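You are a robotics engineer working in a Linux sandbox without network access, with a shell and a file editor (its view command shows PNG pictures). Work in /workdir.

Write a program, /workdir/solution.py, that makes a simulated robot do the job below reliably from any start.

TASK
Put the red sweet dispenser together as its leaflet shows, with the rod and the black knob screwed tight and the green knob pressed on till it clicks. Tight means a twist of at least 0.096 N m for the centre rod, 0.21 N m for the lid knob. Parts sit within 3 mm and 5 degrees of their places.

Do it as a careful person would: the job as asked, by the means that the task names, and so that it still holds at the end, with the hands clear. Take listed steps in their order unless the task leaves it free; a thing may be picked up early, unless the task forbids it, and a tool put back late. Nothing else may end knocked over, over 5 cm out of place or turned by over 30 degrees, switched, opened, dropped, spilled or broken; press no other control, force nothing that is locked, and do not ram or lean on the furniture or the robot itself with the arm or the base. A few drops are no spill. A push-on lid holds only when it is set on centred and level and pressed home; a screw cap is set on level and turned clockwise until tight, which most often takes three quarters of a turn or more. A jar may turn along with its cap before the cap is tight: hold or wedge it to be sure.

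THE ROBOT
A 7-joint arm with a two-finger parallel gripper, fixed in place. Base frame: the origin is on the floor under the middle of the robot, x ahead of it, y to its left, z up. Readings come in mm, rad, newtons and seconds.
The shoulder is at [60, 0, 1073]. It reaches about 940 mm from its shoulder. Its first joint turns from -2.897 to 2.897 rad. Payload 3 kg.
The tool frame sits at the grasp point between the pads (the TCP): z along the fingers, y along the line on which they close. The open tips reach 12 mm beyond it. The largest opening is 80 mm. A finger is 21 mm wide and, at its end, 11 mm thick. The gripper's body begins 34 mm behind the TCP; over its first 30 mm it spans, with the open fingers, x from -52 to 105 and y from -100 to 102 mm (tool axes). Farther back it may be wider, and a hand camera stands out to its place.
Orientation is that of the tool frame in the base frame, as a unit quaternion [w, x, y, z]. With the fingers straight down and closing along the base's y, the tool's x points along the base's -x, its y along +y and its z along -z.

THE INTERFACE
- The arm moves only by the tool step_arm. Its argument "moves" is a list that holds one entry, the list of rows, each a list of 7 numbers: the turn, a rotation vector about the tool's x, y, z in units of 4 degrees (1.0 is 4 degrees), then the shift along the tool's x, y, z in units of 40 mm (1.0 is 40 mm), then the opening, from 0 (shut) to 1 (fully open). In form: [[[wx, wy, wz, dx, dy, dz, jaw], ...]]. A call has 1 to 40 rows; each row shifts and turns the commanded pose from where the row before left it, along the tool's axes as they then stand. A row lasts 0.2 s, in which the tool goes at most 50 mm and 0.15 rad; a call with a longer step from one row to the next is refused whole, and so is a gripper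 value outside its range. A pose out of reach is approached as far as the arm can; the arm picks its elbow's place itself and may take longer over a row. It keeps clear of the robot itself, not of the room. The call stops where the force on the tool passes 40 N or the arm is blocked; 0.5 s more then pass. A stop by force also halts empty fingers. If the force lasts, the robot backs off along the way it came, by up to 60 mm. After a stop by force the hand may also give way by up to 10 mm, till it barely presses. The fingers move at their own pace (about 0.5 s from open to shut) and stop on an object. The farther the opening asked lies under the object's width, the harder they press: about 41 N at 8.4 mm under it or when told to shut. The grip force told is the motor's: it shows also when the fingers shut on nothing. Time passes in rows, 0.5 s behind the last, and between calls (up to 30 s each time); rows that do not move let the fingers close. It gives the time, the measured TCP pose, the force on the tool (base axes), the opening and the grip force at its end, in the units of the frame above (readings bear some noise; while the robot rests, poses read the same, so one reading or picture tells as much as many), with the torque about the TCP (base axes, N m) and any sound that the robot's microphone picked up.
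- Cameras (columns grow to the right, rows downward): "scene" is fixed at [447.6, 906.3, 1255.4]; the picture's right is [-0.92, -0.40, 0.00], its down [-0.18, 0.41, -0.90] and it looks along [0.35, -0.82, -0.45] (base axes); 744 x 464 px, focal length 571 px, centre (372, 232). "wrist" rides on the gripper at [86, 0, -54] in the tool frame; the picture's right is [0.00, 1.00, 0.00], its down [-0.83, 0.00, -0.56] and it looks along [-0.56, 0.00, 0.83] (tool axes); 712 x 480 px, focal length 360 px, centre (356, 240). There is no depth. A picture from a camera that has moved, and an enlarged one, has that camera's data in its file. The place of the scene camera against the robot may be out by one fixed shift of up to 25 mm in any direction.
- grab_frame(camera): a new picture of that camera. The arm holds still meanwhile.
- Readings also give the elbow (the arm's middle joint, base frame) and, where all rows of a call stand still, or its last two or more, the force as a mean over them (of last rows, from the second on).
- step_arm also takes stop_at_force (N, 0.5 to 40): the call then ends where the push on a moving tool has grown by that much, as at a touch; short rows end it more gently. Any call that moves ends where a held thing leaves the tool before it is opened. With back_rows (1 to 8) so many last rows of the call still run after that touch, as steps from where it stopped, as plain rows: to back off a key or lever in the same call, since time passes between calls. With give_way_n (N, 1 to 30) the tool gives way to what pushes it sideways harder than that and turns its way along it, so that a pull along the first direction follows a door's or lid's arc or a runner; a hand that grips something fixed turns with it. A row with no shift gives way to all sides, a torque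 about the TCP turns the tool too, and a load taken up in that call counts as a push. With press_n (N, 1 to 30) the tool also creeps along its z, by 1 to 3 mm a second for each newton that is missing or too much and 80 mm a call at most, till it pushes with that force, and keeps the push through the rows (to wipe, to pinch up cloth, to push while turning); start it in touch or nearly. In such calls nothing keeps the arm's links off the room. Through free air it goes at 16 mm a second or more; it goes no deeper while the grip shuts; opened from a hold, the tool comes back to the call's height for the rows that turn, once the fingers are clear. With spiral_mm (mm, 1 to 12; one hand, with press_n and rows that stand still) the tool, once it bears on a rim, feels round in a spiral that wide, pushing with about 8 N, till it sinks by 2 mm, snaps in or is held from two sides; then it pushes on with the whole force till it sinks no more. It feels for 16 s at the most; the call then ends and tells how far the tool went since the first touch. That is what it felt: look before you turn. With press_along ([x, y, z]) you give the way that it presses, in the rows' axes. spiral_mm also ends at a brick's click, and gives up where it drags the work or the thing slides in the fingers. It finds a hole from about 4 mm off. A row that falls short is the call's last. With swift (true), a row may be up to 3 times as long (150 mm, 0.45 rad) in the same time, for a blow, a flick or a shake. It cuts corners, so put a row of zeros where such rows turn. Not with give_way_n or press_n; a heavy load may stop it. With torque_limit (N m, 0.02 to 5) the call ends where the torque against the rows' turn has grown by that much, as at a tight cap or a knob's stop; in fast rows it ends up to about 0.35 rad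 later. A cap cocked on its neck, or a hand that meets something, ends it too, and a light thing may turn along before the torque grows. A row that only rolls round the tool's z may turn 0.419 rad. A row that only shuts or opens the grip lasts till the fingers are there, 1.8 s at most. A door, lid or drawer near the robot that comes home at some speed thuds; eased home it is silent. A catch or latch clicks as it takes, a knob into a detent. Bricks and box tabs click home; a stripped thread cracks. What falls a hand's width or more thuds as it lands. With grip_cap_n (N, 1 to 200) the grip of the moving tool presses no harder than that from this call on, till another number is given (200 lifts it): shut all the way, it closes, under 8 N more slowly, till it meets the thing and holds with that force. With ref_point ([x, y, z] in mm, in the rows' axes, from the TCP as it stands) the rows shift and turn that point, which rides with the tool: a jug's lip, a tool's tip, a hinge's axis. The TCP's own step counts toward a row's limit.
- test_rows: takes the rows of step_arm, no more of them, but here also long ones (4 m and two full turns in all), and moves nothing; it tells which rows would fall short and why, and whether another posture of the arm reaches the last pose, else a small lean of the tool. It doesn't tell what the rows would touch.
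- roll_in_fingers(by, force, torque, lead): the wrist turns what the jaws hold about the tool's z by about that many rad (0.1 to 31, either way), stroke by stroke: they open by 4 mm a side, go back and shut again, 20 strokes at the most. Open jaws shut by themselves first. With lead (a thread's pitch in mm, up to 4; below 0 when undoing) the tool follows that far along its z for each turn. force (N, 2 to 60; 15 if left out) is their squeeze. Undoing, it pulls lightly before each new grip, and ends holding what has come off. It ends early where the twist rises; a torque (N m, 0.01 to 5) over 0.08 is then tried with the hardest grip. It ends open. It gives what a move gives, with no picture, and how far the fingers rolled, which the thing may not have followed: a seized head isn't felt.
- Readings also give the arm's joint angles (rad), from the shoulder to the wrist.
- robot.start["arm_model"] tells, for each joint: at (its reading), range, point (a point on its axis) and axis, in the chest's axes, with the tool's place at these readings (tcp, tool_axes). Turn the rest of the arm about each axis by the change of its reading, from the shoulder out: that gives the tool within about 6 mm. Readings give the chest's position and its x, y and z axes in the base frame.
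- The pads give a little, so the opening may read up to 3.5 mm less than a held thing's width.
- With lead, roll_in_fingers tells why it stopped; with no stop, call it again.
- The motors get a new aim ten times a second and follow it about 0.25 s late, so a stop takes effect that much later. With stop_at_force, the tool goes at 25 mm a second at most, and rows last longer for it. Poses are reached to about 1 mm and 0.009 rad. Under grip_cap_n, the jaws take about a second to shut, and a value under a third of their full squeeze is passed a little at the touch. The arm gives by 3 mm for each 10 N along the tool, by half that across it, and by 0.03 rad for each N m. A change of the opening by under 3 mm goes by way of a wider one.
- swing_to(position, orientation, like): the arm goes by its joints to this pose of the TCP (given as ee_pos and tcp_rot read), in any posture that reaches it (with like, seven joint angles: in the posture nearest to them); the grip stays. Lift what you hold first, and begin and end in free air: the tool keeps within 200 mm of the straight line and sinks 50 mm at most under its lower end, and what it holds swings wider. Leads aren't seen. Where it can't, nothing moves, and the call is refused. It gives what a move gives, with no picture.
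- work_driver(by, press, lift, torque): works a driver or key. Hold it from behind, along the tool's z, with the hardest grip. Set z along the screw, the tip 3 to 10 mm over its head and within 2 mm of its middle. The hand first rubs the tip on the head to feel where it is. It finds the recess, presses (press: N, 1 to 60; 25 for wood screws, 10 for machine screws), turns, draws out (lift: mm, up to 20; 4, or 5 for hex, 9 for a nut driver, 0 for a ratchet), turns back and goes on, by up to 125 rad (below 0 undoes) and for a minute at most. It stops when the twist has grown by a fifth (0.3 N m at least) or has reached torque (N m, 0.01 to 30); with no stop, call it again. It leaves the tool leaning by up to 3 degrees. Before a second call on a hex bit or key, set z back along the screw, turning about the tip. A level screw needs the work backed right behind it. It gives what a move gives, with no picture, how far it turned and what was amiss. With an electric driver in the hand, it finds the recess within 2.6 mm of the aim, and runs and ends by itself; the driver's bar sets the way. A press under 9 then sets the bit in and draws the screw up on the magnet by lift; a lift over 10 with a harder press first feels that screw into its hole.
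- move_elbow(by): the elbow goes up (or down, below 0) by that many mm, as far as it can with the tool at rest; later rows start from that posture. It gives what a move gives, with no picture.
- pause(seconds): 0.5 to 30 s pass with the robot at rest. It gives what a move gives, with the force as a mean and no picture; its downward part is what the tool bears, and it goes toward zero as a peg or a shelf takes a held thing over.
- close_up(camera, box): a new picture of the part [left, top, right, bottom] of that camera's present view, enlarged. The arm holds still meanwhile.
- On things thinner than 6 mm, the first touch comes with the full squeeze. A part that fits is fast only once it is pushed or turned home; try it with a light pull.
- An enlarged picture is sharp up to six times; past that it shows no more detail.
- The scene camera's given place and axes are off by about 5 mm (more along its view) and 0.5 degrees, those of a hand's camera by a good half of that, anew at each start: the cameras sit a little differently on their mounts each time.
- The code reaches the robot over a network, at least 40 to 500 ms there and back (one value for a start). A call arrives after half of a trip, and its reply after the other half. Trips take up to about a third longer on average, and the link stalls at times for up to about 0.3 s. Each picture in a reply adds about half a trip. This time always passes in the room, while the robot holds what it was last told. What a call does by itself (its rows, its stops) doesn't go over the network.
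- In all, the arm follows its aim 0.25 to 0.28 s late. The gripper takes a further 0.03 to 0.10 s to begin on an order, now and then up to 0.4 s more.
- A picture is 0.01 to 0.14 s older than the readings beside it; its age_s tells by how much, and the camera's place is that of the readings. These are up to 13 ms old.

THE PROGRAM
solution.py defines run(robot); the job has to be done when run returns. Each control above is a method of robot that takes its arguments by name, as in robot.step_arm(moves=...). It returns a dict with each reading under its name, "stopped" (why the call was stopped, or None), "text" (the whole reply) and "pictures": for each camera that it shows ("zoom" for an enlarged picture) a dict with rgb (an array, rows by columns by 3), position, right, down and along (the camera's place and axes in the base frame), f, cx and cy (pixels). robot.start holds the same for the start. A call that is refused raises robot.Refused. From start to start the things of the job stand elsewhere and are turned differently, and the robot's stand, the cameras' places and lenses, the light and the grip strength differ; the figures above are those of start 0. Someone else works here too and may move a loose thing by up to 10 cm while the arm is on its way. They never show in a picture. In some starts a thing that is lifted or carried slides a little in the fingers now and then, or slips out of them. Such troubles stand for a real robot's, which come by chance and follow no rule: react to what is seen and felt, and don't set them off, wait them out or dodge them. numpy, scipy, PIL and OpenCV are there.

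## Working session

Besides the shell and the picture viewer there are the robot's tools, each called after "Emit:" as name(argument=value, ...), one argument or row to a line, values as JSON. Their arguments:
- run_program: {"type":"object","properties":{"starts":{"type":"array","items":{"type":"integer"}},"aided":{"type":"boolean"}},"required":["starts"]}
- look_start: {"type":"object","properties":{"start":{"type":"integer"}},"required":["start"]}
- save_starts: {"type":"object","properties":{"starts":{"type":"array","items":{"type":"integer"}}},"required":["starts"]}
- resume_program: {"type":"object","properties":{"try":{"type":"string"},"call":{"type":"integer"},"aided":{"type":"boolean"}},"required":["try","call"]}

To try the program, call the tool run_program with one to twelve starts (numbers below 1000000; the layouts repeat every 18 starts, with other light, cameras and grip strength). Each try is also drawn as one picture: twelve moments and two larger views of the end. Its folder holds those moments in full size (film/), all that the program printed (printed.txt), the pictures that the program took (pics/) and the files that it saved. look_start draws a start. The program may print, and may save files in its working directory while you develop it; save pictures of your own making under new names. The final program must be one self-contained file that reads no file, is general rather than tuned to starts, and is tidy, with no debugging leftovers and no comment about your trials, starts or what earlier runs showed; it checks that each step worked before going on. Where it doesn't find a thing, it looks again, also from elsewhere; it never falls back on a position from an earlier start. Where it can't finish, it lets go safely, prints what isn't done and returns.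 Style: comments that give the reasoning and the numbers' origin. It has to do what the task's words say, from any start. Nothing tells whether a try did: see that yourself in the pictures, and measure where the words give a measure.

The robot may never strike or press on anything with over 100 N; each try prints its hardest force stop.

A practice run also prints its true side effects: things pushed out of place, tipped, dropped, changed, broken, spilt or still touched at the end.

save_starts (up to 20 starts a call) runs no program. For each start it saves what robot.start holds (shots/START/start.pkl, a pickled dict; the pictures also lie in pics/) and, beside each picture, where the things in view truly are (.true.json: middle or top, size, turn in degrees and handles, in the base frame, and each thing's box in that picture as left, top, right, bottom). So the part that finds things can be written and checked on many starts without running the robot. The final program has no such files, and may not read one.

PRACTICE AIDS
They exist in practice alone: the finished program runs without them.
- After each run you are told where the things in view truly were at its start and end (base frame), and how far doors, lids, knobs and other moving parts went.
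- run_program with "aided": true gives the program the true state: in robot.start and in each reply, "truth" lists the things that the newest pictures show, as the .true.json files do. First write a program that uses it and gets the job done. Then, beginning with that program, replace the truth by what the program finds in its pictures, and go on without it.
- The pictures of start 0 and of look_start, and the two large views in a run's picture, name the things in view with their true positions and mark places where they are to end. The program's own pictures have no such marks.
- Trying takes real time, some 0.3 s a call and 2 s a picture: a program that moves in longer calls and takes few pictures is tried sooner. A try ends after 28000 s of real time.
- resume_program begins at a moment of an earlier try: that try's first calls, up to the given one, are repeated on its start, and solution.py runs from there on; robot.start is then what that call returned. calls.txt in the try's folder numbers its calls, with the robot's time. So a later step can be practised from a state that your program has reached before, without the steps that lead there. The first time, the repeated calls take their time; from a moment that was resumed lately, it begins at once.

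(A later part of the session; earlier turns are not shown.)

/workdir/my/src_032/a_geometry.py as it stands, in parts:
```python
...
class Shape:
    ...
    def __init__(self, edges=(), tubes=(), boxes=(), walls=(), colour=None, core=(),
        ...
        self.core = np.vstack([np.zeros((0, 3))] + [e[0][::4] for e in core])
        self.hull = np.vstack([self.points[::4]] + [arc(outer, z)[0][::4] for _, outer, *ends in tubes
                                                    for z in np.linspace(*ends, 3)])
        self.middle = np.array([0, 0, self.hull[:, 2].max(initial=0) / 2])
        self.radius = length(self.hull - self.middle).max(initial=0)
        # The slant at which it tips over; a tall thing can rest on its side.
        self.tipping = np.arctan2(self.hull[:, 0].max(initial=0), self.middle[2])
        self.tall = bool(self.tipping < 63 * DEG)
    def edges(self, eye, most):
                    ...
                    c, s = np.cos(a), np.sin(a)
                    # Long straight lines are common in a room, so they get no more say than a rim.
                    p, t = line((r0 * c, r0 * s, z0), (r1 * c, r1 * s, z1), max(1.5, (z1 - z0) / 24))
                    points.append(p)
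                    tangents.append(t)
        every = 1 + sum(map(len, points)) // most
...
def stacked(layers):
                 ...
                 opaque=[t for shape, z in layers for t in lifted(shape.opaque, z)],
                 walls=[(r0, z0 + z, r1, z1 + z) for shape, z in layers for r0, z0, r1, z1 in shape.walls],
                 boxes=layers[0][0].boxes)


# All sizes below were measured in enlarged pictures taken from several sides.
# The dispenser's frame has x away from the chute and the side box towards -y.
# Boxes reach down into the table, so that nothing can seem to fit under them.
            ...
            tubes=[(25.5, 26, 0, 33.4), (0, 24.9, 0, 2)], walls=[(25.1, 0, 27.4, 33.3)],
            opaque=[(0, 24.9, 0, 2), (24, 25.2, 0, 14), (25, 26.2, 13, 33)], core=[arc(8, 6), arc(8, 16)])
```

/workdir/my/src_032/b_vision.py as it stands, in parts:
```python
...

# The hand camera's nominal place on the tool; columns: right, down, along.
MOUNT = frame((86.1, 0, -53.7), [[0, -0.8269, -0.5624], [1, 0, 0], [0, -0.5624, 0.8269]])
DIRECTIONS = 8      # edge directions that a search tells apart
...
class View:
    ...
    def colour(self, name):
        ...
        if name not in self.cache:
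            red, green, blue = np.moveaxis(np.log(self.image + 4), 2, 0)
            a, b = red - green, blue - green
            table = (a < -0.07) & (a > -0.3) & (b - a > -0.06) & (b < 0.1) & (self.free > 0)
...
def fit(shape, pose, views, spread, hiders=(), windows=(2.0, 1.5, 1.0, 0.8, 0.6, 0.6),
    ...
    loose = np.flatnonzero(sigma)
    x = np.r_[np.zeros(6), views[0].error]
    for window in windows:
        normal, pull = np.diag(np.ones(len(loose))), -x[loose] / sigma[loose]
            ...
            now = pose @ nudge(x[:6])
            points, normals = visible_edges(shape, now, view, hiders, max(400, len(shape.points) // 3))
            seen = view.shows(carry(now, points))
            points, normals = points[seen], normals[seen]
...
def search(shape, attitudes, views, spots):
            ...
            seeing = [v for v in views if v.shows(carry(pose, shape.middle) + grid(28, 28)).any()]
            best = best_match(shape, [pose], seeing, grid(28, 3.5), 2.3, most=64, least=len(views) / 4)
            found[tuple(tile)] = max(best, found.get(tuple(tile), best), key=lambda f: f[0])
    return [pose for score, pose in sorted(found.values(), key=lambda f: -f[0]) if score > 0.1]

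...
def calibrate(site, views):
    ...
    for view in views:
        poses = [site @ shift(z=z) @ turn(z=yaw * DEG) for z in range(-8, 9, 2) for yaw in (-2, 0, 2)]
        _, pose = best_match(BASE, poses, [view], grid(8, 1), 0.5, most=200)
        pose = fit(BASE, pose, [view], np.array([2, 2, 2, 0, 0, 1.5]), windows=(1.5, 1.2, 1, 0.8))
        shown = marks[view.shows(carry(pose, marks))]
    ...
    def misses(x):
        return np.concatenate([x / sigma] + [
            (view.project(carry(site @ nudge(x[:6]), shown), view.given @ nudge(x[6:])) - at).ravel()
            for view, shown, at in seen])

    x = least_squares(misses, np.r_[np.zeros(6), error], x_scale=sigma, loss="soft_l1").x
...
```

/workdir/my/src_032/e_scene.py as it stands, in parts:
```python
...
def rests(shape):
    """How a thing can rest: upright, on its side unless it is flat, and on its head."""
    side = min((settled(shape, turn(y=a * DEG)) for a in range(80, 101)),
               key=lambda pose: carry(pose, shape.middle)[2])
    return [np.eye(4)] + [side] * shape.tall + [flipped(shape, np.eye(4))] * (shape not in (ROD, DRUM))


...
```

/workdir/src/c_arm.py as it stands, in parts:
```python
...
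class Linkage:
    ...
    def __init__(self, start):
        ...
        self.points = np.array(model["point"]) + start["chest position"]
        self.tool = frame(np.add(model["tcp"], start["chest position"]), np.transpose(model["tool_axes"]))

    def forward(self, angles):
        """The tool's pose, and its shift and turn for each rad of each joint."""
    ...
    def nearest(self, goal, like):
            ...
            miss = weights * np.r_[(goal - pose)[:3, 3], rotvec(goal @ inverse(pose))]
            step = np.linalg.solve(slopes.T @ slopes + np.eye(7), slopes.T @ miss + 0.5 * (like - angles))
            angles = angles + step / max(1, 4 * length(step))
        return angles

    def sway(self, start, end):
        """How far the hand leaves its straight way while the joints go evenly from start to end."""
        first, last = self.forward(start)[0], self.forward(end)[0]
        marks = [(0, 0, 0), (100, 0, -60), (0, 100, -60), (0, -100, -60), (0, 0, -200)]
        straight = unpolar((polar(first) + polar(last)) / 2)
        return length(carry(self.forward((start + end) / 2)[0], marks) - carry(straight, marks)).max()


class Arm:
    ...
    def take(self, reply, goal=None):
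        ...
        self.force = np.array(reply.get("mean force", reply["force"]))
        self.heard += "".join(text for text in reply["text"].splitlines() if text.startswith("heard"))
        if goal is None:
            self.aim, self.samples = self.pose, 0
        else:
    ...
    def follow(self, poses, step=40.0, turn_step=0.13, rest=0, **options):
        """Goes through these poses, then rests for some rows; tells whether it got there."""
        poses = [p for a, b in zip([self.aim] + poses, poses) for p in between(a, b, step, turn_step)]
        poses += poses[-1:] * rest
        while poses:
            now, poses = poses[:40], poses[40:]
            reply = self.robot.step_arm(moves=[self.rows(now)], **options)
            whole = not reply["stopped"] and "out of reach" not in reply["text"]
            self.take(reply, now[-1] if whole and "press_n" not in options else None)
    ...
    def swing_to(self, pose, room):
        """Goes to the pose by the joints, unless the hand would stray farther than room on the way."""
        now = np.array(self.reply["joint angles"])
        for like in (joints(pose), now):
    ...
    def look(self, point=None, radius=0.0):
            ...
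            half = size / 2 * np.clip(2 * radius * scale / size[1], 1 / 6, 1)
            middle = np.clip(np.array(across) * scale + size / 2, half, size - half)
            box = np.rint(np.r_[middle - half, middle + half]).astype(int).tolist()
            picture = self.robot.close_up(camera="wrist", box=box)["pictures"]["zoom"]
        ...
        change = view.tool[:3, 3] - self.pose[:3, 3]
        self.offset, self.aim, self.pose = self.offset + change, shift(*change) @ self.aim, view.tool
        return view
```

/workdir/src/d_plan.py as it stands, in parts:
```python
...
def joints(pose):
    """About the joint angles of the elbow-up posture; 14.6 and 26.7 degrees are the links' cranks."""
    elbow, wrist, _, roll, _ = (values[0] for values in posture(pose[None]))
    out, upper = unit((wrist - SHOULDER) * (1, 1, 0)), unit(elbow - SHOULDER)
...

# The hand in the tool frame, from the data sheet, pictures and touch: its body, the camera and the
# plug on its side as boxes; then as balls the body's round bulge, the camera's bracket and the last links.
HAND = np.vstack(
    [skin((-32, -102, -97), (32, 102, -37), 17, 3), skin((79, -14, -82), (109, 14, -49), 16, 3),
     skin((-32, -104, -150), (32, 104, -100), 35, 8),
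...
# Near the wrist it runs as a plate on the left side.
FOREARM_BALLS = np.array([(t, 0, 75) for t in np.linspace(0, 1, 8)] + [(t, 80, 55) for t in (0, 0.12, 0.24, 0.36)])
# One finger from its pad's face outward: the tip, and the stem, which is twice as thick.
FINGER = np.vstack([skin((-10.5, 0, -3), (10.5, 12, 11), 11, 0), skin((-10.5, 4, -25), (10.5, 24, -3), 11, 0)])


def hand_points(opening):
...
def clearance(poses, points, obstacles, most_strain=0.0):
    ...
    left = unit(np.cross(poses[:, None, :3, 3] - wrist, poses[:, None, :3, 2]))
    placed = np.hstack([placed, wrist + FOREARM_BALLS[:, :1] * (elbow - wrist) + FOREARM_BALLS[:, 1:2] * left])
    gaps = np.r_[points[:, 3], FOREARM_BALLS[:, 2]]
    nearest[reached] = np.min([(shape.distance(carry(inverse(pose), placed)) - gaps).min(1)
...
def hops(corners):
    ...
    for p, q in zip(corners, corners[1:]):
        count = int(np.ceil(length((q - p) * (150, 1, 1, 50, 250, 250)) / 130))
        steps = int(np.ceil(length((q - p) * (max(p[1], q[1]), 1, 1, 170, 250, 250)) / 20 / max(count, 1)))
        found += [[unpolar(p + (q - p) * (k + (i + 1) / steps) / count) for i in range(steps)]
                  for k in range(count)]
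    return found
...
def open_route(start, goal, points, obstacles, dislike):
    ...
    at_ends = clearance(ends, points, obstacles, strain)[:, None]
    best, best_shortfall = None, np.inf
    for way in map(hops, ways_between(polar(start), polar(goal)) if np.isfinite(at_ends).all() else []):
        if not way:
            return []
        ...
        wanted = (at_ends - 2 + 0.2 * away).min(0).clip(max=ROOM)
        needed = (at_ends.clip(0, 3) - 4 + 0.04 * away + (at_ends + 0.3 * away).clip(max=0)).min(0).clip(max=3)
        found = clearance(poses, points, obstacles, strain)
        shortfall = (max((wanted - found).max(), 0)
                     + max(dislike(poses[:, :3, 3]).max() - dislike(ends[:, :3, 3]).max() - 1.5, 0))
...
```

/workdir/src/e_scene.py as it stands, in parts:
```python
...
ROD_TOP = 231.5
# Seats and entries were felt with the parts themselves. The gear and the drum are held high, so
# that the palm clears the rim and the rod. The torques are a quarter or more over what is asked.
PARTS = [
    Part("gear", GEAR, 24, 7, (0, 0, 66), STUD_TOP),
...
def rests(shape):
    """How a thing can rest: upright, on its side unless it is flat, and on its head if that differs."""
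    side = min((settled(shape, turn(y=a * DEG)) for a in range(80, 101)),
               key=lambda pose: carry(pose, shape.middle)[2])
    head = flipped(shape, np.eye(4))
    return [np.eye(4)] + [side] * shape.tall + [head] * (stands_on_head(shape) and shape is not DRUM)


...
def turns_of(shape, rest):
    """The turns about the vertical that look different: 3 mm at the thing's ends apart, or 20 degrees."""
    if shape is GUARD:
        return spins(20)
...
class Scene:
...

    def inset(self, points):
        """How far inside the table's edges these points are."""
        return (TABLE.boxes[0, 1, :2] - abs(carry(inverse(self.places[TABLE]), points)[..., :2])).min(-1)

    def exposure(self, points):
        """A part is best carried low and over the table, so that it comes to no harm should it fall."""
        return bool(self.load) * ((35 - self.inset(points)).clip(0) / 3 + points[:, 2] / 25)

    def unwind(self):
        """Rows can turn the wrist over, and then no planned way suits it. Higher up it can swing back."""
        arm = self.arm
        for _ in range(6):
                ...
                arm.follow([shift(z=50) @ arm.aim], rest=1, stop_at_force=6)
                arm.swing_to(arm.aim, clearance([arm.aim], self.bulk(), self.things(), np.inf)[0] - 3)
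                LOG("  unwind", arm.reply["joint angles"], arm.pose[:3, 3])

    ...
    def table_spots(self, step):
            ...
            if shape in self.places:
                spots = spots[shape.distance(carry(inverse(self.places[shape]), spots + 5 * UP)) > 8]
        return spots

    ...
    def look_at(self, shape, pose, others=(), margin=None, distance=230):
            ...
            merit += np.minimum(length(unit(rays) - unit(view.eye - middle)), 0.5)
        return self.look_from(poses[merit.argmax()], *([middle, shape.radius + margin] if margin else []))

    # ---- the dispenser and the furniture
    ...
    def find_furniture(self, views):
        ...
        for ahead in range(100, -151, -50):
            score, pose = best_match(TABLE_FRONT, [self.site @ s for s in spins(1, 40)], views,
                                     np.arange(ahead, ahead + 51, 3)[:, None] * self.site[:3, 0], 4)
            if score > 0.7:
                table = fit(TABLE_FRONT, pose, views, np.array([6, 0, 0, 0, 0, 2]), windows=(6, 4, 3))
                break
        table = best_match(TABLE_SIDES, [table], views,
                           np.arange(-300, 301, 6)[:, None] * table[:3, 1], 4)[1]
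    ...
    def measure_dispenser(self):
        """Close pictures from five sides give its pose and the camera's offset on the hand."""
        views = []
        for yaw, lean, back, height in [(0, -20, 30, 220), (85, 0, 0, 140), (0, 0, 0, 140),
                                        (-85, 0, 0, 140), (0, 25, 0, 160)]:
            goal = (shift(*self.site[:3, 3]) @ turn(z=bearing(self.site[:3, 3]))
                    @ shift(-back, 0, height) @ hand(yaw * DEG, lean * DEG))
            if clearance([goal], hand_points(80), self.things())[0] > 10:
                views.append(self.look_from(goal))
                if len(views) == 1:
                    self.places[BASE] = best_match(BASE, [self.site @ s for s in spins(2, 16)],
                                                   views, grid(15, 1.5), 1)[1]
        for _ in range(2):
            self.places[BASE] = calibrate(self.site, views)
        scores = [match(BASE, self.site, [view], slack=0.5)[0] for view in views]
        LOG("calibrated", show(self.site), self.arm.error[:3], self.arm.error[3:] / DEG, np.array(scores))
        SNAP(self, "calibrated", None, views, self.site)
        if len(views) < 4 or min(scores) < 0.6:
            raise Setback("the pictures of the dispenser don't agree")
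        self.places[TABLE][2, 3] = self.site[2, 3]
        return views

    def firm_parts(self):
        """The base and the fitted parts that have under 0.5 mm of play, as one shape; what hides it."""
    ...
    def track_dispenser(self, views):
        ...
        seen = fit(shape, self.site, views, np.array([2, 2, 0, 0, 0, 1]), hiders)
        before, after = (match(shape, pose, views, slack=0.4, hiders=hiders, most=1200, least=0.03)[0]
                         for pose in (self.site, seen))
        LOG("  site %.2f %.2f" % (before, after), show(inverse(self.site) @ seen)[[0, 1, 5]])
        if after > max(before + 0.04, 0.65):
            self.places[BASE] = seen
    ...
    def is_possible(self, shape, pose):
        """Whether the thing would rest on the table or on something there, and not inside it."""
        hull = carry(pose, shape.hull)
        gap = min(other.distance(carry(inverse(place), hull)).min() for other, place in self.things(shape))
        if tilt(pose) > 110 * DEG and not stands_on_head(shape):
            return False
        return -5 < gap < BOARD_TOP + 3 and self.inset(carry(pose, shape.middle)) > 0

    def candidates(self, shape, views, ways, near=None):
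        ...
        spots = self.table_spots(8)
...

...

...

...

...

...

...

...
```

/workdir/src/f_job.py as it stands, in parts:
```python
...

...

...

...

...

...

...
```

```bash
cd /workdir; cat > my/x_unwind.py <<'EOF'


def _practice(robot):
    J = Job(Arm(robot)); arm = J.arm
    first = J.find_dispenser(); J.find_furniture([first]); J.measure_dispenser()
    for like in ([-1.11, 0.37, 0.83, 2.14, -2.86, -0.56, 1.63], [-0.35, 0.33, -0.01, 2.27, -2.27, -0.53, 1.24]):
        like = np.array(like)
        pose = arm.linkage.forward(like)[0]
        LOG("pose", polar(pose), clearance([pose], J.bulk(), J.things(), np.inf))
        high = shift(z=max(1090 - pose[2, 3], 0)) @ pose
        J.go(overview(bearing(pose[:3, 3])))
        angles = arm.linkage.nearest(high, like)
        x, y, z, w = Rotation.from_matrix(high[:3, :3]).as_quat()
        try:
            arm.take(robot.swing_to(position=high[:3, 3].tolist(), orientation=[w, x, y, z], like=angles.tolist()))
        except robot.Refused as e:
            LOG("refused", e); continue
        LOG("at", arm.reply["joint angles"], arm.pose[:3, 3])
        arm.follow([shift(z=-130) @ arm.aim], rest=1, stop_at_force=6)
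        LOG("low", arm.reply["joint angles"], arm.pose[:3, 3])
        J.go(overview(bearing(J.site[:3, 3])))
        LOG("end", arm.reply["joint angles"], arm.pose[:3, 3], arm.reply["time"])
def run(robot):
    _practice(_Spy(robot))
EOF
sh my/build.sh my/x_unwind.py; python3 -c "import solution"; rm -f log.txt snaps.pkl
```

```text
(no output)
```

Emit:
run_program(
  starts=[91],
  aided=true,
)

```text
start 91: the program ran to its end; ended at 77 s after 28 calls; force stops 0; side effects: none; picture: runs/035_start91/film.png
truly, at the start (base frame, mm): drive gear middle [592.0, -215.0, 750.0], turned 85.0 degrees; portion wheel middle [565.0, 394.0, 753.0], turned -167.0 degrees; guard plate middle [489.0, 240.0, 747.0], turned 118.0 degrees; dispenser drum middle [834.0, 360.0, 795.0], turned -113.0 degrees; dispenser lid middle [653.0, 223.0, 752.0], turned -124.0 degrees; catch cup middle [474.0, -155.0, 757.0], turned 50.0 degrees; centre rod middle [712.0, -238.0, 816.0], turned -77.0 degrees; lid knob middle [706.0, -330.0, 750.0], turned 166.0 degrees; turning knob middle [646.0, -322.0, 752.0], turned -113.0 degrees; dispenser base middle [594.0, 31.0, 795.0], turned -90.0 degrees
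truly, at the end (base frame, mm): drive gear middle [592.0, -215.0, 750.0], turned 85.0 degrees; portion wheel middle [565.0, 394.0, 753.0], turned -167.0 degrees; guard plate middle [489.0, 240.0, 747.0], turned 118.0 degrees; dispenser drum middle [834.0, 360.0, 795.0], turned -113.0 degrees; dispenser lid middle [653.0, 223.0, 752.0], turned -124.0 degrees; catch cup middle [474.0, -155.0, 757.0], turned 50.0 degrees; centre rod middle [712.0, -238.0, 816.0], turned -77.0 degrees; lid knob middle [706.0, -330.0, 750.0], turned 166.0 degrees; turning knob middle [646.0, -322.0, 752.0], turned -113.0 degrees; dispenser base middle [594.0, 31.0, 795.0], turned -90.0 degrees
```

```bash
cd /workdir; cut -c1-200 runs/035_start91/log.txt
```

```text
calibrated [632.58  54.43 739.53   0.     0.     0.08] [ 1.47 -0.45 -3.96] [ 0.15 -0.39  0.25] [0.94 0.92 0.91 0.9  0.92]
pose [ -0.11 447.23 936.14   1.07  -0.46  -0.08] [125.6]
at [-1.986, 1.3, 1.988, 2.496, -0.97, 1.143, -0.394] [ 503.56  -49.49 1089.31]
low [-1.981, 1.286, 1.655, 2.606, -1.25, 0.916, -0.372] [503.26 -48.69 961.21]
  sway 286 142 [-1.98  1.29  1.66  2.61 -1.25  0.92 -0.37] [ 0.01 -0.4  -0.04  2.7   0.13  0.62 -0.64]
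  sway 254 185 [-1.94  1.05  1.95  2.61 -1.07  1.08  0.2 ] [ 0.09 -0.45 -0.    2.53 -0.    1.06 -0.  ]
end [-1.88, 0.892, 2.15, 2.478, -0.735, 1.332, 0.613] [ 458.16   37.81 1069.81] 56.2
pose [ -0.04 440.51 883.35   0.82  -0.43   0.01] [80.29]
  sway 249 237 [-1.88  0.89  2.15  2.48 -0.73  1.33  0.61] [-0.04 -0.45 -0.    2.53 -0.    1.06 -0.  ]
at [1.115, -1.121, -1.108, 2.532, -0.84, 1.026, -0.241] [ 499.26  -18.89 1089.21]
low [1.185, -1.021, -1.461, 2.648, -1.101, 0.721, -0.197] [499.86 -17.69 960.31]
end [0.07, -0.449, 0.024, 2.531, 0.012, 1.058, -0.009] [ 458.26   38.11 1070.21] 76.6
```

```bash
cd /workdir; python3 - <<'EOF'
t=open('my/x_unwind.py').read()
t=t.replace("high = shift(z=max(1090 - pose[2, 3], 0)) @ pose","high = pose").replace("angles = arm.linkage.nearest(high, like)","angles = like").replace("arm.follow([shift(z=-130) @ arm.aim]","arm.follow([shift(z=-10) @ arm.aim]")
open('my/x_unwind.py','w').write(t)
EOF
sh my/build.sh my/x_unwind.py; python3 -c "import solution"; rm -f log.txt snaps.pkl
```

```text
(no output)
```

Emit:
run_program(
  starts=[91],
  aided=true,
)

```text
start 91: the program ran to its end; ended at 94 s after 44 calls; force stops 0; side effects: none; picture: runs/036_start91/film.png
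truly, at the start (base frame, mm): drive gear middle [592.0, -215.0, 750.0], turned 85.0 degrees; portion wheel middle [565.0, 394.0, 753.0], turned -167.0 degrees; guard plate middle [489.0, 240.0, 747.0], turned 118.0 degrees; dispenser drum middle [834.0, 360.0, 795.0], turned -113.0 degrees; dispenser lid middle [653.0, 223.0, 752.0], turned -124.0 degrees; catch cup middle [474.0, -155.0, 757.0], turned 50.0 degrees; centre rod middle [712.0, -238.0, 816.0], turned -77.0 degrees; lid knob middle [706.0, -330.0, 750.0], turned 166.0 degrees; turning knob middle [646.0, -322.0, 752.0], turned -113.0 degrees; dispenser base middle [594.0, 31.0, 795.0], turned -90.0 degrees
truly, at the end (base frame, mm): drive gear middle [592.0, -215.0, 750.0], turned 85.0 degrees; portion wheel middle [565.0, 394.0, 753.0], turned -167.0 degrees; guard plate middle [489.0, 240.0, 747.0], turned 118.0 degrees; dispenser drum middle [834.0, 360.0, 795.0], turned -113.0 degrees; dispenser lid middle [653.0, 223.0, 752.0], turned -124.0 degrees; catch cup middle [474.0, -155.0, 757.0], turned 50.0 degrees; centre rod middle [712.0, -238.0, 816.0], turned -77.0 degrees; lid knob middle [706.0, -330.0, 750.0], turned 166.0 degrees; turning knob middle [646.0, -322.0, 752.0], turned -113.0 degrees; dispenser base middle [594.0, 31.0, 795.0], turned -90.0 degrees
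```

```bash
cd /workdir; cut -c1-200 runs/036_start91/log.txt
```

```text
calibrated [632.67  54.36 740.72   0.     0.     0.04] [ 1.46  0.17 -4.85] [ 0.11 -0.41  0.25] [0.94 0.92 0.9  0.91 0.92]
pose [ -0.11 447.23 936.14   1.07  -0.46  -0.08] [124.73]
at [-0.991, 0.328, 0.667, 2.155, -2.714, -0.574, 1.485] [503.32 -49.7  935.78]
low [-0.983, 0.349, 0.658, 2.161, -2.716, -0.552, 1.477] [503.92 -49.3  925.78]
  sway 141 132 [-1.16  0.34  0.89  2.15 -2.86 -0.58  1.64] [-0.03 -0.17 -0.11  2.68  0.83  0.48 -1.8 ]
  unwind [-1.159, 0.342, 0.885, 2.145, -2.859, -0.576, 1.644] [502.72 -48.   949.68]
  sway 139 135 [-1.18  0.33  0.9   2.16 -2.84 -0.56  1.63] [-0.02 -0.18 -0.12  2.69  0.84  0.47 -1.8 ]
  unwind [-1.147, 0.311, 0.855, 2.164, -2.798, -0.571, 1.59] [501.92 -47.1  952.48]
  unwind [0.031, -0.202, -0.171, 2.688, 0.785, 0.469, -1.752] [502.12 -46.7  959.88]
end [0.075, -0.447, 0.019, 2.531, 0.012, 1.056, -0.012] [ 458.42   37.8  1069.68] 61.1
pose [ -0.04 440.51 883.35   0.82  -0.43   0.01] [79.79]
at [-0.304, 0.326, -0.061, 2.281, -2.231, -0.536, 1.201] [499.52 -18.6  883.28]
low [-0.325, 0.349, -0.047, 2.288, -2.197, -0.517, 1.154] [499.82 -18.7  872.58]
  sway 150 100 [-0.54  0.26  0.23  2.22 -2.5  -0.57  1.51] [ 0.03 -0.11 -0.08  2.69  0.9   0.4  -1.64]
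  unwind [-0.543, 0.26, 0.23, 2.22, -2.498, -0.567, 1.503] [500.02 -19.7  922.98]
  sway 143 124 [-1.04  0.28  0.83  2.16 -2.84 -0.58  1.87] [ 0.06 -0.2  -0.13  2.7   0.75  0.45 -1.5 ]
  unwind [-1.044, 0.284, 0.833, 2.164, -2.838, -0.578, 1.868] [499.82 -19.6  952.98]
  sway 140 129 [-1.11  0.28  0.91  2.17 -2.86 -0.57  1.89] [ 0.07 -0.22 -0.14  2.71  0.73  0.44 -1.49]
  unwind [-1.114, 0.279, 0.911, 2.171, -2.857, -0.574, 1.89] [499.22 -18.7  958.78]
  sway 139 135 [-1.14  0.26  0.93  2.18 -2.83 -0.58  1.86] [ 0.09 -0.24 -0.15  2.72  0.72  0.44 -1.48]
  unwind [-1.14, 0.257, 0.932, 2.182, -2.829, -0.576, 1.862] [498.42 -17.9  965.08]
  unwind [0.136, -0.253, -0.204, 2.724, 0.693, 0.433, -1.457] [498.12 -17.4  968.68]
end [0.084, -0.449, 0.01, 2.532, 0.007, 1.056, -0.005] [ 458.12   37.9  1069.68] 93.5
```

```bash
cd /workdir; cp -r src my/src_036; cat my/ed.py; for f in src/*.py; do awk -v f=$(basename $f) 'length>100 && $0 !~ /^ *(LOG|SNAP)\(/ && $0 !~ /#D$/ {print f":"NR": "length}' $f; done | tr '\n' ';'; which black autopep8 pycodestyle flake8 ruff pylint 2>/dev/null
```

```text
def rep(path,*pairs):
    s=open('/workdir/src/'+path).read()
    for a,b in zip(pairs[::2],pairs[1::2]):
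        assert s.count(a)==1,(s.count(a),a); s=s.replace(a,b)
    open('/workdir/src/'+path,'w').write(s)
a_geometry.py:138: 102;a_geometry.py:156: 101;a_geometry.py:216: 107;a_geometry.py:284: 106;b_vision.py:220: 103;b_vision.py:253: 103;b_vision.py:272: 102;b_vision.py:281: 101;c_arm.py:21: 106;c_arm.py:40: 106;c_arm.py:49: 102;c_arm.py:74: 102;c_arm.py:88: 102;c_arm.py:100: 103;c_arm.py:140: 101;d_plan.py:49: 102;d_plan.py:67: 107;d_plan.py:77: 115;d_plan.py:79: 111;d_plan.py:99: 111;d_plan.py:133: 107;d_plan.py:175: 104;d_plan.py:182: 111;e_scene.py:63: 104;e_scene.py:67: 101;e_scene.py:78: 106;e_scene.py:134: 105;e_scene.py:137: 104;e_scene.py:141: 106;e_scene.py:146: 102;e_scene.py:197: 101;e_scene.py:231: 106;e_scene.py:266: 102;e_scene.py:300: 104;e_scene.py:313: 102;e_scene.py:343: 107;e_scene.py:349: 107;e_scene.py:370: 108;e_scene.py:376: 115;e_scene.py:379: 116;e_scene.py:393: 102;e_scene.py:402: 107;e_scene.py:416: 108;e_scene.py:427: 111;e_scene.py:429: 101;e_scene.py:435: 121;e_scene.py:455: 107;e_scene.py:459: 111;e_scene.py:464: 105;e_scene.py:467: 102;e_scene.py:497: 109;f_job.py:29: 104;f_job.py:49: 104;f_job.py:52: 104;f_job.py:59: 110;f_job.py:81: 105;f_job.py:83: 101;f_job.py:93: 107;f_job.py:94: 103;f_job.py:95: 103;f_job.py:108: 111;f_job.py:115: 102;f_job.py:119: 101;f_job.py:147: 152;f_job.py:159: 107;f_job.py:161: 109;f_job.py:236: 105;f_job.py:245: 104;f_job.py:253: 107;f_job.py:333: 101;f_job.py:380: 105;f_job.py:385: 104;f_job.py:394: 107;f_job.py:403: 104;f_job.py:407: 102;f_job.py:477: 101;f_job.py:482: 101;f_job.py:494: 101;f_job.py:511: 101;f_job.py:534: 108;f_job.py:536: 112;f_job.py:560: 108;f_job.py:561: 108;
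```

```bash
cd /workdir; cat > my/tidy1.py <<'EOF'
exec(open('my/ed.py').read())
rep('a_geometry.py',
'''        self.hull = np.vstack([self.points[::4]] + [arc(outer, z)[0][::4] for _, outer, *ends in tubes
                                                    for z in np.linspace(*ends, 3)])
''','''        rings = [arc(outer, z)[0] for _, outer, *ends in tubes for z in np.linspace(*ends, 3)]
        self.hull = np.vstack([points[::4] for points in [self.points] + rings])
''',
'''        # The slant at which it tips over; a tall thing can rest on its side.
''','''        # The slant at which it tips over. What is over half as high as wide can rest on its side.
''',
'''                    # Long straight lines are common in a room, so they get no more say than a rim.
                    p, t = line((r0 * c, r0 * s, z0), (r1 * c, r1 * s, z1), max(1.5, (z1 - z0) / 24))
''','''                    # Long straight lines are common in a room, so they get no more say than a rim.
                    step = max(1.5, (z1 - z0) / 24)
                    p, t = line((r0 * c, r0 * s, z0), (r1 * c, r1 * s, z1), step)
''',
'''                 walls=[(r0, z0 + z, r1, z1 + z) for shape, z in layers for r0, z0, r1, z1 in shape.walls],
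''','''                 walls=[(r0, z0 + z, r1, z1 + z) for shape, z in layers
                        for r0, z0, r1, z1 in shape.walls],
''',
'''            opaque=[(0, 24.9, 0, 2), (24, 25.2, 0, 14), (25, 26.2, 13, 33)], core=[arc(8, 6), arc(8, 16)])
''','''            opaque=[(0, 24.9, 0, 2), (24, 25.2, 0, 14), (25, 26.2, 13, 33)],
            core=[arc(8, 6), arc(8, 16)])
''',
'''# All sizes below were measured in enlarged pictures taken from several sides.
''','''# All sizes below are the things' own, measured in enlarged pictures from several sides.
''')
rep('b_vision.py',
'''            points, normals = visible_edges(shape, now, view, hiders, max(400, len(shape.points) // 3))
''','''            points, normals = visible_edges(shape, now, view, hiders, most)
''',
'''    x = np.r_[np.zeros(6), views[0].error]
    for window''','''    x, most = np.r_[np.zeros(6), views[0].error], max(400, len(shape.points) // 3)
    for window''',
'''            best = best_match(shape, [pose], seeing, grid(28, 3.5), 2.3, most=64, least=len(views) / 4)
''','''            best = best_match(shape, [pose], seeing, grid(28, 3.5), 2.3, most=64,
                              least=len(views) / 4)
''',
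'''        poses = [site @ shift(z=z) @ turn(z=yaw * DEG) for z in range(-8, 9, 2) for yaw in (-2, 0, 2)]
''','''        poses = [site @ shift(z=z) @ turn(z=yaw * DEG)
                 for z in range(-8, 9, 2) for yaw in (-2, 0, 2)]
''',
'''        return np.concatenate([x / sigma] + [
            (view.project(carry(site @ nudge(x[:6]), shown), view.given @ nudge(x[6:])) - at).ravel()
            for view, shown, at in seen])
''','''        moved, offset = site @ nudge(x[:6]), nudge(x[6:])
        return np.concatenate([x / sigma] + [
            (view.project(carry(moved, shown), view.given @ offset) - at).ravel()
            for view, shown, at in seen])
''',
'''            red, green, blue = np.moveaxis(np.log(self.image + 4), 2, 0)
''','''            # The bounds lie about halfway between the things' own colours. The pale green
            # table is the measure for lightness and tinge.
            red, green, blue = np.moveaxis(np.log(self.image + 4), 2, 0)
''',
'''# The hand camera's nominal place on the tool; columns: right, down, along.
''','''# The hand camera's place on the tool, from the data sheet; columns: right, down, along.
''')
rep('c_arm.py',
'''        self.tool = frame(np.add(model["tcp"], start["chest position"]), np.transpose(model["tool_axes"]))
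''','''        self.tool = frame(np.add(model["tcp"], start["chest position"]),
                          np.transpose(model["tool_axes"]))
''',
'''            step = np.linalg.solve(slopes.T @ slopes + np.eye(7), slopes.T @ miss + 0.5 * (like - angles))
''','''            step = np.linalg.solve(slopes.T @ slopes + np.eye(7),
                                   slopes.T @ miss + 0.5 * (like - angles))
''',
'''        """How far the hand leaves its straight way while the joints go evenly from start to end."""
''','''        """How far the hand leaves its way while the joints go evenly from start to end."""
''',
'''        return length(carry(self.forward((start + end) / 2)[0], marks) - carry(straight, marks)).max()
''','''        halfway = self.forward((start + end) / 2)[0]
        return length(carry(halfway, marks) - carry(straight, marks)).max()
''',
'''        self.heard += "".join(text for text in reply["text"].splitlines() if text.startswith("heard"))
''','''        self.heard += "".join(text for text in reply["text"].splitlines()
                              if text.startswith("heard"))
''',
'''        """Goes through these poses, then rests for some rows; tells whether it got there."""
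        poses = [p for a, b in zip([self.aim] + poses, poses) for p in between(a, b, step, turn_step)]
''','''        """Goes through these poses, then rests for some rows; tells whether it got there.

        A row may be 50 mm and 0.15 rad long, and a call may have 40 of them.
        """
        poses = [p for a, b in zip([self.aim] + poses, poses)
                 for p in between(a, b, step, turn_step)]
''',
'''        """Goes to the pose by the joints, unless the hand would stray farther than room on the way."""
''','''        """Goes to the pose by the joints, unless the hand would stray farther than room."""
''',
'''            middle = np.clip(np.array(across) * scale + size / 2, half, size - half)
''','''            middle = np.clip(np.array(across) * scale + size / 2, half, size - half)
''',
'''        self.offset, self.aim, self.pose = self.offset + change, shift(*change) @ self.aim, view.tool
''','''        self.offset = self.offset + change
        self.aim, self.pose = shift(*change) @ self.aim, view.tool
''')
rep('d_plan.py',
'''    """About the joint angles of the elbow-up posture; 14.6 and 26.7 degrees are the links' cranks."""
''','''    """About the joint angles of the elbow-up posture; the links are cranked by 14.6 and 26.7."""
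'''.replace("About the joint angles of the elbow-up posture; the links are cranked by 14.6 and 26.7.","Rough joint angles of the elbow-up posture; 14.6 and 26.7 degrees are the links' cranks."),
'''# The hand in the tool frame, from the data sheet, pictures and touch: its body, the camera and the
# plug on its side as boxes; then as balls the body's round bulge, the camera's bracket and the last links.
''','''# The hand in the tool frame, from the data sheet, pictures and touch: its body, the camera
# and the plug on its side as boxes; then as balls the body's round bulge, the camera's
# bracket and the last links.
''',
'''FOREARM_BALLS = np.array([(t, 0, 75) for t in np.linspace(0, 1, 8)] + [(t, 80, 55) for t in (0, 0.12, 0.24, 0.36)])
''','''FOREARM_BALLS = np.array([(t, 0, 75) for t in np.linspace(0, 1, 8)]
                         + [(t, 80, 55) for t in (0, 0.12, 0.24, 0.36)])
''',
'''FINGER = np.vstack([skin((-10.5, 0, -3), (10.5, 12, 11), 11, 0), skin((-10.5, 4, -25), (10.5, 24, -3), 11, 0)])
''','''FINGER = np.vstack([skin((-10.5, 0, -3), (10.5, 12, 11), 11, 0),
                    skin((-10.5, 4, -25), (10.5, 24, -3), 11, 0)])
''',
'''    placed = np.hstack([placed, wrist + FOREARM_BALLS[:, :1] * (elbow - wrist) + FOREARM_BALLS[:, 1:2] * left])
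''','''    forearm = wrist + FOREARM_BALLS[:, :1] * (elbow - wrist) + FOREARM_BALLS[:, 1:2] * left
    placed = np.hstack([placed, forearm])
''',
'''        count = int(np.ceil(length((q - p) * (150, 1, 1, 50, 250, 250)) / 130))
        steps = int(np.ceil(length((q - p) * (max(p[1], q[1]), 1, 1, 170, 250, 250)) / 20 / max(count, 1)))
''','''        count = int(np.ceil(length((q - p) * (150, 1, 1, 50, 250, 250)) / 130))
        travel = length((q - p) * (max(p[1], q[1]), 1, 1, 170, 250, 250))
        steps = int(np.ceil(travel / 20 / max(count, 1)))
''',
'''    best, best_shortfall = None, np.inf
    for way in map(hops, ways_between(polar(start), polar(goal)) if np.isfinite(at_ends).all() else []):
''','''    if not np.isfinite(at_ends).all():
        return None
    best, best_shortfall = None, np.inf
    for way in map(hops, ways_between(polar(start), polar(goal))):
''',
'''        needed = (at_ends.clip(0, 3) - 4 + 0.04 * away + (at_ends + 0.3 * away).clip(max=0)).min(0).clip(max=3)
''','''        needed = (at_ends.clip(0, 3) - 4 + 0.04 * away
                  + (at_ends + 0.3 * away).clip(max=0)).min(0).clip(max=3)
''')
rep('e_scene.py',
'''# Seats and entries were felt with the parts themselves. The gear and the drum are held high, so
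# that the palm clears the rim and the rod. The torques are a quarter or more over what is asked.
''','''# In the leaflet's order. Seats and entries are the heights at which the parts bear on each other.
# The gear and the drum are held high, so that the palm clears the rim and the rod.
# The torques are a quarter or more over the 0.096 and 0.21 N m that are asked.
''',
'''    """How a thing can rest: upright, on its side unless it is flat, and on its head if that differs."""
''','''    """How a thing can rest: upright, on its side unless it is flat, and on its head.

    The drum looks the same either way up.
    """
''',
'''    return [np.eye(4)] + [side] * shape.tall + [head] * (stands_on_head(shape) and shape is not DRUM)
''','''    return ([np.eye(4)] + [side] * shape.tall
            + [head] * (stands_on_head(shape) and shape is not DRUM))
''',
'''    """The turns about the vertical that look different: 3 mm at the thing's ends apart, or 20 degrees."""
''','''    """Turns about the vertical that look different: by 6 mm at the thing's ends, or 20 degrees."""
''',
'''        return (TABLE.boxes[0, 1, :2] - abs(carry(inverse(self.places[TABLE]), points)[..., :2])).min(-1)
''','''        local = carry(inverse(self.places[TABLE]), points)[..., :2]
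        return (TABLE.boxes[0, 1, :2] - abs(local)).min(-1)
''',
'''        """A part is best carried low and over the table, so that it comes to no harm should it fall."""
''','''        """A part is best carried low and over the table, where a fall does it no harm."""
''',
'''        """Rows can turn the wrist over, and then no planned way suits it. Higher up it can swing back."""
''','''        """Rows can turn the wrist over, which suits no planned way. Higher up it can swing back."""
''',
'''                arm.swing_to(arm.aim, clearance([arm.aim], self.bulk(), self.things(), np.inf)[0] - 3)
''','''                arm.swing_to(arm.aim, self.room() - 3)
''',
'''    def inset(self, points):
''','''    def room(self):
        """How near the arm and what it holds are to anything now."""
        return clearance([self.arm.aim], self.bulk(), self.things(), np.inf)[0]

    def inset(self, points):
''',
'''                spots = spots[shape.distance(carry(inverse(self.places[shape]), spots + 5 * UP)) > 8]
''','''                local = carry(inverse(self.places[shape]), spots + 5 * UP)
                spots = spots[shape.distance(local) > 8]
''',
'''        return self.look_from(poses[merit.argmax()], *([middle, shape.radius + margin] if margin else []))
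''','''        ball = [middle, shape.radius + margin] if margin else []
        return self.look_from(poses[merit.argmax()], *ball)
''',
'''            score, pose = best_match(TABLE_FRONT, [self.site @ s for s in spins(1, 40)], views,
                                     np.arange(ahead, ahead + 51, 3)[:, None] * self.site[:3, 0], 4)
            if score > 0.7:
                table = fit(TABLE_FRONT, pose, views, np.array([6, 0, 0, 0, 0, 2]), windows=(6, 4, 3))
''','''            score, pose = best_match(TABLE_FRONT, [self.site @ s for s in spins(1, 40)], views,
                                     np.arange(ahead, ahead + 51, 3)[:, None] * self.site[:3, 0], 4)
            if score > 0.7:
                table = fit(TABLE_FRONT, pose, views, np.array([6, 0, 0, 0, 0, 2]),
                            windows=(6, 4, 3))
''',
'''        before, after = (match(shape, pose, views, slack=0.4, hiders=hiders, most=1200, least=0.03)[0]
                         for pose in (self.site, seen))
''','''        before, after = (
            match(shape, pose, views, slack=0.4, hiders=hiders, most=1200, least=0.03)[0]
            for pose in (self.site, seen))
''',
'''        hull = carry(pose, shape.hull)
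        gap = min(other.distance(carry(inverse(place), hull)).min() for other, place in self.things(shape))
        if tilt(pose) > 110 * DEG and not stands_on_head(shape):
            return False
''','''        if tilt(pose) > 110 * DEG and not stands_on_head(shape):
            return False
        hull = carry(pose, shape.hull)
        gap = min(other.distance(carry(inverse(place), hull)).min()
                  for other, place in self.things(shape))
''',
'''        """(match, pose) of the likeliest places where the thing rests in one of these ways, best first."""
''','''        """(match, pose) of likely places where the thing rests in one of these ways, best first.

        With `near`, only as far from there as someone may have moved it (100 mm) and a little more.
        """
''',
'''            score -= 0.15 * sum(other is shape and apart(place, pose) < 25 for other, place in self.mirages)
''','''            score -= 0.15 * sum(other is shape and apart(place, pose) < 25
                                for other, place in self.mirages)
''',
'''        """(match, pose) of the best candidate. Where it may have toppled, that has to fit better than standing."""
''','''        """(match, pose) of the best candidate; a toppled one has to fit better than one upright."""
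''',
'''            found += [(score - 0.04, pose) for score, pose in self.candidates(shape, views, rests(shape)[1:], near)]
''','''            found += [(score - 0.04, pose)
                      for score, pose in self.candidates(shape, views, rests(shape)[1:], near)]
''',
'''        """The match and pose of a free fit; a thing that rests level on something is held to that."""
''','''        """The match and pose of a free fit; what rests level on table or board is held to that."""
''',
'''        return match(shape, pose, views, slack=0.7, hiders=hiders)[0] * self.is_possible(shape, pose), pose
''','''        score = match(shape, pose, views, slack=0.7, hiders=hiders)[0]
        return score * self.is_possible(shape, pose), pose
''',
'''                poses = [max((best_match(shape, [p], views, places(p), 3, most=60, least=1) for p in poses),
                             key=lambda f: f[0])[1]]
''','''                tried = [best_match(shape, [p], views, places(p), 3, most=60, least=1)
                         for p in poses]
                poses = [max(tried, key=lambda f: f[0])[1]]
''',
'''        views, step = [], 2
        for _ in range(3):
            views.append(self.look_at(self.firm_parts()[0], self.site, views, distance=260))
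        body = stacked([(BASE, 0)] + [(p.shape, p.seat[2, 3]) for p in self.fitted if not p.seat[:2, 3].any()])
        ground = grid(240, step)
        relief = np.max([z * (body.distance(ground + z * UP) < 0.5) for z in range(0, 250, step)], 0)
        relief, spots = relief.reshape(2 * 240 // step + 1, -1), grid(150, 4)
        spots = spots[body.distance(spots + UP) < 0]

        def perches(pose):
            """Shifts that rest the thing's outline on the dispenser."""
            hull = carry(inverse(self.site) @ pose, shape.hull[length(shape.hull[:, :2]) > 0.8 * shape.hull[:, 0].max()])
            x, y, z = np.moveaxis(hull[thinned(len(hull), 60)] + spots[:, None], -1, 0)
            rise = (relief[tuple(np.rint((v + 240) / step).astype(int) for v in (y, x))] - z).max(1)
            return (spots + rise[:, None] * UP) @ self.site[:3, :3].T
''','''        views = []
        for _ in range(3):
            views.append(self.look_at(self.firm_parts()[0], self.site, views, distance=260))
        body = stacked([(BASE, 0)] + [(p.shape, p.seat[2, 3]) for p in self.fitted
                                      if not p.seat[:2, 3].any()])
        # A map of its heights, out to the tray's end (144 mm) and the longest part beyond that.
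        reach, step = 240, 2
        ground = grid(reach, step)
        relief = np.max([z * (body.distance(ground + z * UP) < 0.5)
                         for z in range(0, 250, step)], 0).reshape(2 * reach // step + 1, -1)
        spots = grid(150, 4)
        spots = spots[body.distance(spots + UP) < 0]
        rim = shape.hull[length(shape.hull[:, :2]) > 0.8 * shape.hull[:, 0].max()]
        rim = rim[thinned(len(rim), 60)]

        def perches(pose):
            """Shifts that rest the thing's rim on the dispenser, one for each spot."""
            x, y, z = np.moveaxis(carry(inverse(self.site) @ pose, rim) + spots[:, None], -1, 0)
            below = relief[tuple(np.rint((v + reach) / step).astype(int) for v in (y, x))]
            return (spots + (below - z).max(1)[:, None] * UP) @ self.site[:3, :3].T
''',
'''            shown = view.shows(end[None, :3, 3]) & unhidden(end[None, :3, 3], view.eye, self.hiders(shape))
''','''            foot = end[None, :3, 3]
            shown = view.shows(foot) & unhidden(foot, view.eye, self.hiders(shape))
''',
'''            return max((facing(view, end), k, i) for k, view in enumerate(views) for i, end in enumerate(ends))
''','''            return max((facing(view, end), k, i)
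                       for k, view in enumerate(views) for i, end in enumerate(ends))
''',
'''        centre, ring = (views[k].image.mean(2).take(views[k].pixels(carry(ends[i], arc(radius, 0.6)[0])))
                        for radius in (1.5, 9))
''','''        brightness = views[k].image.mean(2)
        centre, ring = (brightness.take(views[k].pixels(carry(ends[i], arc(radius, 0.6)[0])))
                        for radius in (1.5, 9))
''',
'''        # A hole has two thirds of the brightness round it at most; a plain top is as bright all over.
''','''        # A hole has two thirds of the brightness round it at most, a plain top all of it.
''',
'''        """The part's pose, from close by. Where it isn't there, the dispenser and the table are searched."""
''','''        """The part's pose, from close by. If it is gone, dispenser and table are searched."""
''')
rep('f_job.py',
'''        """For tool poses and those above them: 0 with room all round, infinite where they don't fit."""
''','''        """For tool poses and those above them: 0 with room all round, infinite with none.

        The hand would like 20 mm of air and the fingers 8 mm; `least` is what they must have.
        """
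''',
'''        seats = [self.site @ part.seat @ s for s in ([np.eye(4)] if part.shape is GUARD else spins(10))]
''','''        turns = [np.eye(4)] if part.shape is GUARD else spins(10)
        seats = [self.site @ part.seat @ s for s in turns]
''',
'''        strokes = np.cumprod([np.roll(np.isfinite(cost), k) for k in range(1, 31)], 0).sum(0) * 10 * DEG
''','''        onward = [np.roll(np.isfinite(cost), k) for k in range(1, 31)]
        strokes = np.cumprod(onward, 0).sum(0) * 10 * DEG
''',
'''        """Places on the table, each with its cost: the more room and the nearer the dispenser, the better."""
''','''        """Places on the table and their costs: best are those with room, near the dispenser."""
''',
'''        for slant in [*np.arange(0, 0.45 * shape.tipping, 12 * DEG), *[90 * DEG, 102 * DEG] * shape.tall,
                      *[np.pi] * stands_on_head(shape)]:
            attitudes = [spin @ shift(z=2 * (slant > 1)) @ settled(shape, turn(*angle * grip[:3, 1]))
                         for spin in spins(30) for angle in {slant, -slant}]
''','''        for slant in [*np.arange(0, 0.45 * shape.tipping, 12 * DEG),
                      *[90 * DEG, 102 * DEG] * shape.tall, *[np.pi] * stands_on_head(shape)]:
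            leaning = [shift(z=2 * (slant > 1)) @ settled(shape, turn(*angle * grip[:3, 1]))
                       for angle in {slant, -slant}]
            attitudes = [spin @ pose for spin in spins(30) for pose in leaning]
''',
'''            cost[live] += np.min([self.awkwardness([self.grip_at(part, pose, yaw, lean) for pose in lying],
                                                   part.width + 2 * FINGER_ROOM, obstacles, (0, HOVER))
                                  for yaw, lean in ((0, 45 * DEG), (np.pi, -45 * DEG))], 0).clip(max=5)
''','''            regrips = [self.awkwardness([self.grip_at(part, pose, yaw, lean) for pose in lying],
                                        part.width + 2 * FINGER_ROOM, obstacles, (0, HOVER))
                       for yaw, lean in ((0, 45 * DEG), (np.pi, -45 * DEG))]
            cost[live] += np.min(regrips, 0).clip(max=5)
''',
'''        height = floor + 1.5 + 11.5 * np.cos(lean) + 10.5 * abs(np.sin(lean))
        tool = pose @ turn(z=yaw) @ shift(*offset) @ shift(0, part.wall, height) @ hand(0, lean) @ turn(x=roll)
''','''        # The fingertips reach 11.5 mm beyond the TCP and 10.5 mm to each side of it.
        height = floor + 1.5 + 11.5 * np.cos(lean) + 10.5 * abs(np.sin(lean))
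        tool = (pose @ turn(z=yaw) @ shift(*offset) @ shift(0, part.wall, height)
                @ hand(0, lean) @ turn(x=roll))
''',
'''        return np.array([2.0 * sum(apart(tool, old) < 20 and length(rotvec(inverse(tool) @ old)) < 0.4
                                   for old in self.missed) for tool in tools])
''','''        def alike(a, b):
            return apart(a, b) < 20 and length(rotvec(inverse(a) @ b)) < 0.4

        return np.array([2.0 * sum(alike(tool, old) for old in self.missed) for tool in tools])
''',
'''        """(cost, tool pose) of the grip that best suits both where the part is and where it goes."""
''','''        """(cost, tool pose) of the grip that best suits where the part is and where it goes.

        ending rates a grip at the far end: best_seating or best_parking.
        """
''',
'''        limits = np.array([np.inf, 45 * DEG + np.arcsin(length(pose[:2, 2]).clip(max=1)), 15 * DEG * low, 5, min(18, 36 - part.width / 2) * low, spare])
''','''        limits = np.array([np.inf, 45 * DEG + np.arcsin(length(pose[:2, 2]).clip(max=1)),
                           15 * DEG * low, 5, min(18, 36 - part.width / 2) * low, spare])
''',
'''            room = min(clearance([raised(tool, rise) for rise in (0, 20, HOVER)], points, obstacles).min(),
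                       clearance([tool], points, [(TABLE, self.places[TABLE])])[0] + 3)
            return min(room, 8) - length(x[2:] * (4, 0.1, 0.04, 0.1)) - self.regret([tool])[0], room, x, tool
''','''            way_down = [raised(tool, rise) for rise in (0, 20, HOVER)]
            room = min(clearance(way_down, points, obstacles).min(),
                       clearance([tool], points, [(TABLE, self.places[TABLE])])[0] + 3)
            merit = min(room, 8) - length(x[2:] * (4, 0.1, 0.04, 0.1)) - self.regret([tool])[0]
            return merit, room, x, tool
''',
'''        pose, hiders = arm.pose @ self.load[1], self.hiders(shape, BASE, *(p.shape for p in self.fitted))
        view = arm.look(carry(pose, shape.middle), shape.radius + 60)
''','''        hiders = self.hiders(shape, BASE, *(p.shape for p in self.fitted))
        view = arm.look(carry(arm.pose @ self.load[1], shape.middle), shape.radius + 60)
''',
'''        guesses = [(0.07, [pose], sunk[:1]), (0.13, [pose], shifts[lifted | (abs(shifts[:, 2]) < 1.5)])]
''','''        guesses = [(0.07, [pose], sunk[:1]),
                   (0.13, [pose], shifts[lifted | (abs(shifts[:, 2]) < 1.5)])]
''',
'''                guess = fit(shape, guess, [view], spread(shape, FREE / 2), hiders, (1.5, 1.2, 1, 0.8, 0.6))
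''','''                guess = fit(shape, guess, [view], spread(shape, FREE / 2), hiders,
                            (1.5, 1.2, 1, 0.8, 0.6))
''',
'''            self.move(part, [shift(*self.site[:3, :3] @ miss) @ self.arm.aim], 2, stop_at_force=5)
''','''            self.move(part, [shift(*self.site[:3, :3] @ miss) @ self.arm.aim], 2, stop_at_force=5)
''',
'''        self.move(part, [shift(z=height - self.foot()[2]) @ self.arm.aim], step, stop_at_force=force)
''','''        goal = shift(z=height - self.foot()[2]) @ self.arm.aim
        self.move(part, [goal], step, stop_at_force=force)
''',
'''        """Two keys, 3 mm high, leave the guard 4 degrees each way: it is turned off the one it is on."""
''','''        """Turns the guard off a key that it rests on.

        The two keys are 3 mm high and leave it 4 degrees of play each way.
        """
''',
'''                self.move(part, [axis @ turn(z=side * 4 * DEG) @ inverse(axis) @ self.arm.aim], 2, 0.02)
''','''                turned = axis @ turn(z=side * 4 * DEG) @ inverse(axis) @ self.arm.aim
                self.move(part, [turned], 2, 0.02)
''',
'''        for place in [(0, 0)] + [0.9 * np.array([np.cos(a), np.sin(a)]) for a in np.arange(5) * 144 * DEG]:
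''','''        ring = [0.9 * np.array([np.cos(a), np.sin(a)]) for a in np.arange(5) * 144 * DEG]
        for place in [(0, 0)] + ring:
''',
'''        """The chute overhangs its place by 1.5 mm, so it goes down in front, within the ring's play."""
''','''        """The chute overhangs its place by 1.5 mm, so it goes down that far in front."""
''',
'''            self.move(part, [shift(*self.site[:3, :2] @ (place - self.foot()[:2])) @ self.arm.aim], 1,
                      stop_at_force=3)
''','''            back = shift(*self.site[:3, :2] @ (place - self.foot()[:2]))
            self.move(part, [back @ self.arm.aim], 1, stop_at_force=3)
''',
'''        """Looks whether the part sits within 2.5 mm and 4.5 degrees, if need be from other sides."""
''','''        """Looks, if need be from other sides, whether the part sits in its place.

        2.5 mm and 4.5 degrees are what the task allows, less the pictures' own error.
        """
''',
'''            pose = fit(shape, seat, views, spread(shape, FREE / 2), hiders, (3, 2, 1.5, 1, 0.8, 0.6))
''','''            pose = fit(shape, seat, views, spread(shape, FREE / 2), hiders,
                       (3, 2, 1.5, 1, 0.8, 0.6))
''',
'''        if self.load:       # what slipped out is sought below the hand: in its seat, or on the table
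''','''        if self.load:       # what slipped out is sought below the hand: in its seat or on the table
''',
'''        if clearance([arm.aim], self.bulk(), self.things(), np.inf)[0] < 10:
''','''        if self.room() < 10:
''',
'''        """Stands the part upright on a free spot, or at least brings it nearer to that."""
''','''        """Stands the part upright on a free spot, or at least brings it nearer to that."""
''',
'''        if cost < CRAMPED + 4 * tilt(pose) + 6 * (tilt(pose) > 1):
''','''        # Any grip on a part that lies costs more, for the hand's lean and for the second grip.
        if cost < CRAMPED + 4 * tilt(pose) + 6 * (tilt(pose) > 1):
''',
'''        """A part that leans, lies, or can't well be gripped as its seat needs, is stood elsewhere first."""
        pose = self.locate(part)
        cost, tool = self.choose_grip(part, pose, self.best_seating) if tilt(pose) < 6 * DEG else (np.inf, None)
''','''        """Fits one part. If it leans, lies or is hard to get at, it is stood elsewhere first."""
        pose, cost, tool = self.locate(part), np.inf, None
        if tilt(pose) < 6 * DEG:
            cost, tool = self.choose_grip(part, pose, self.best_seating)
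''',
'''        # Its radius, 59 mm, and the reach of the hand or the forearm's plate, 135 mm, come to under 220 mm.
        return apart(pose, self.site) < 220 and then.choose_grip(part, pose, then.best_parking)[0] > CRAMPED
''','''        # Its radius, 59 mm, the reach of the forearm's plate, 135 mm, and some air come to 220 mm.
        return (apart(pose, self.site) < 220
                and then.choose_grip(part, pose, then.best_parking)[0] > CRAMPED)
''')
EOF
python3 my/tidy1.py; for f in src/*.py; do awk -v f=$(basename $f) 'length>100 && $0 !~ /^ *(LOG|SNAP)\(/ && $0 !~ /#D$/ {print f":"NR": "length": "$0}' $f; done
```

```text
e_scene.py:313: 104:         """The base and the fitted parts that have under 0.5 mm of play, as one shape; what hides it."""
f_job.py:502: 101:             if not self.lift(part, part.entry + 10 - self.foot()[2]):       # it has caught after all
```

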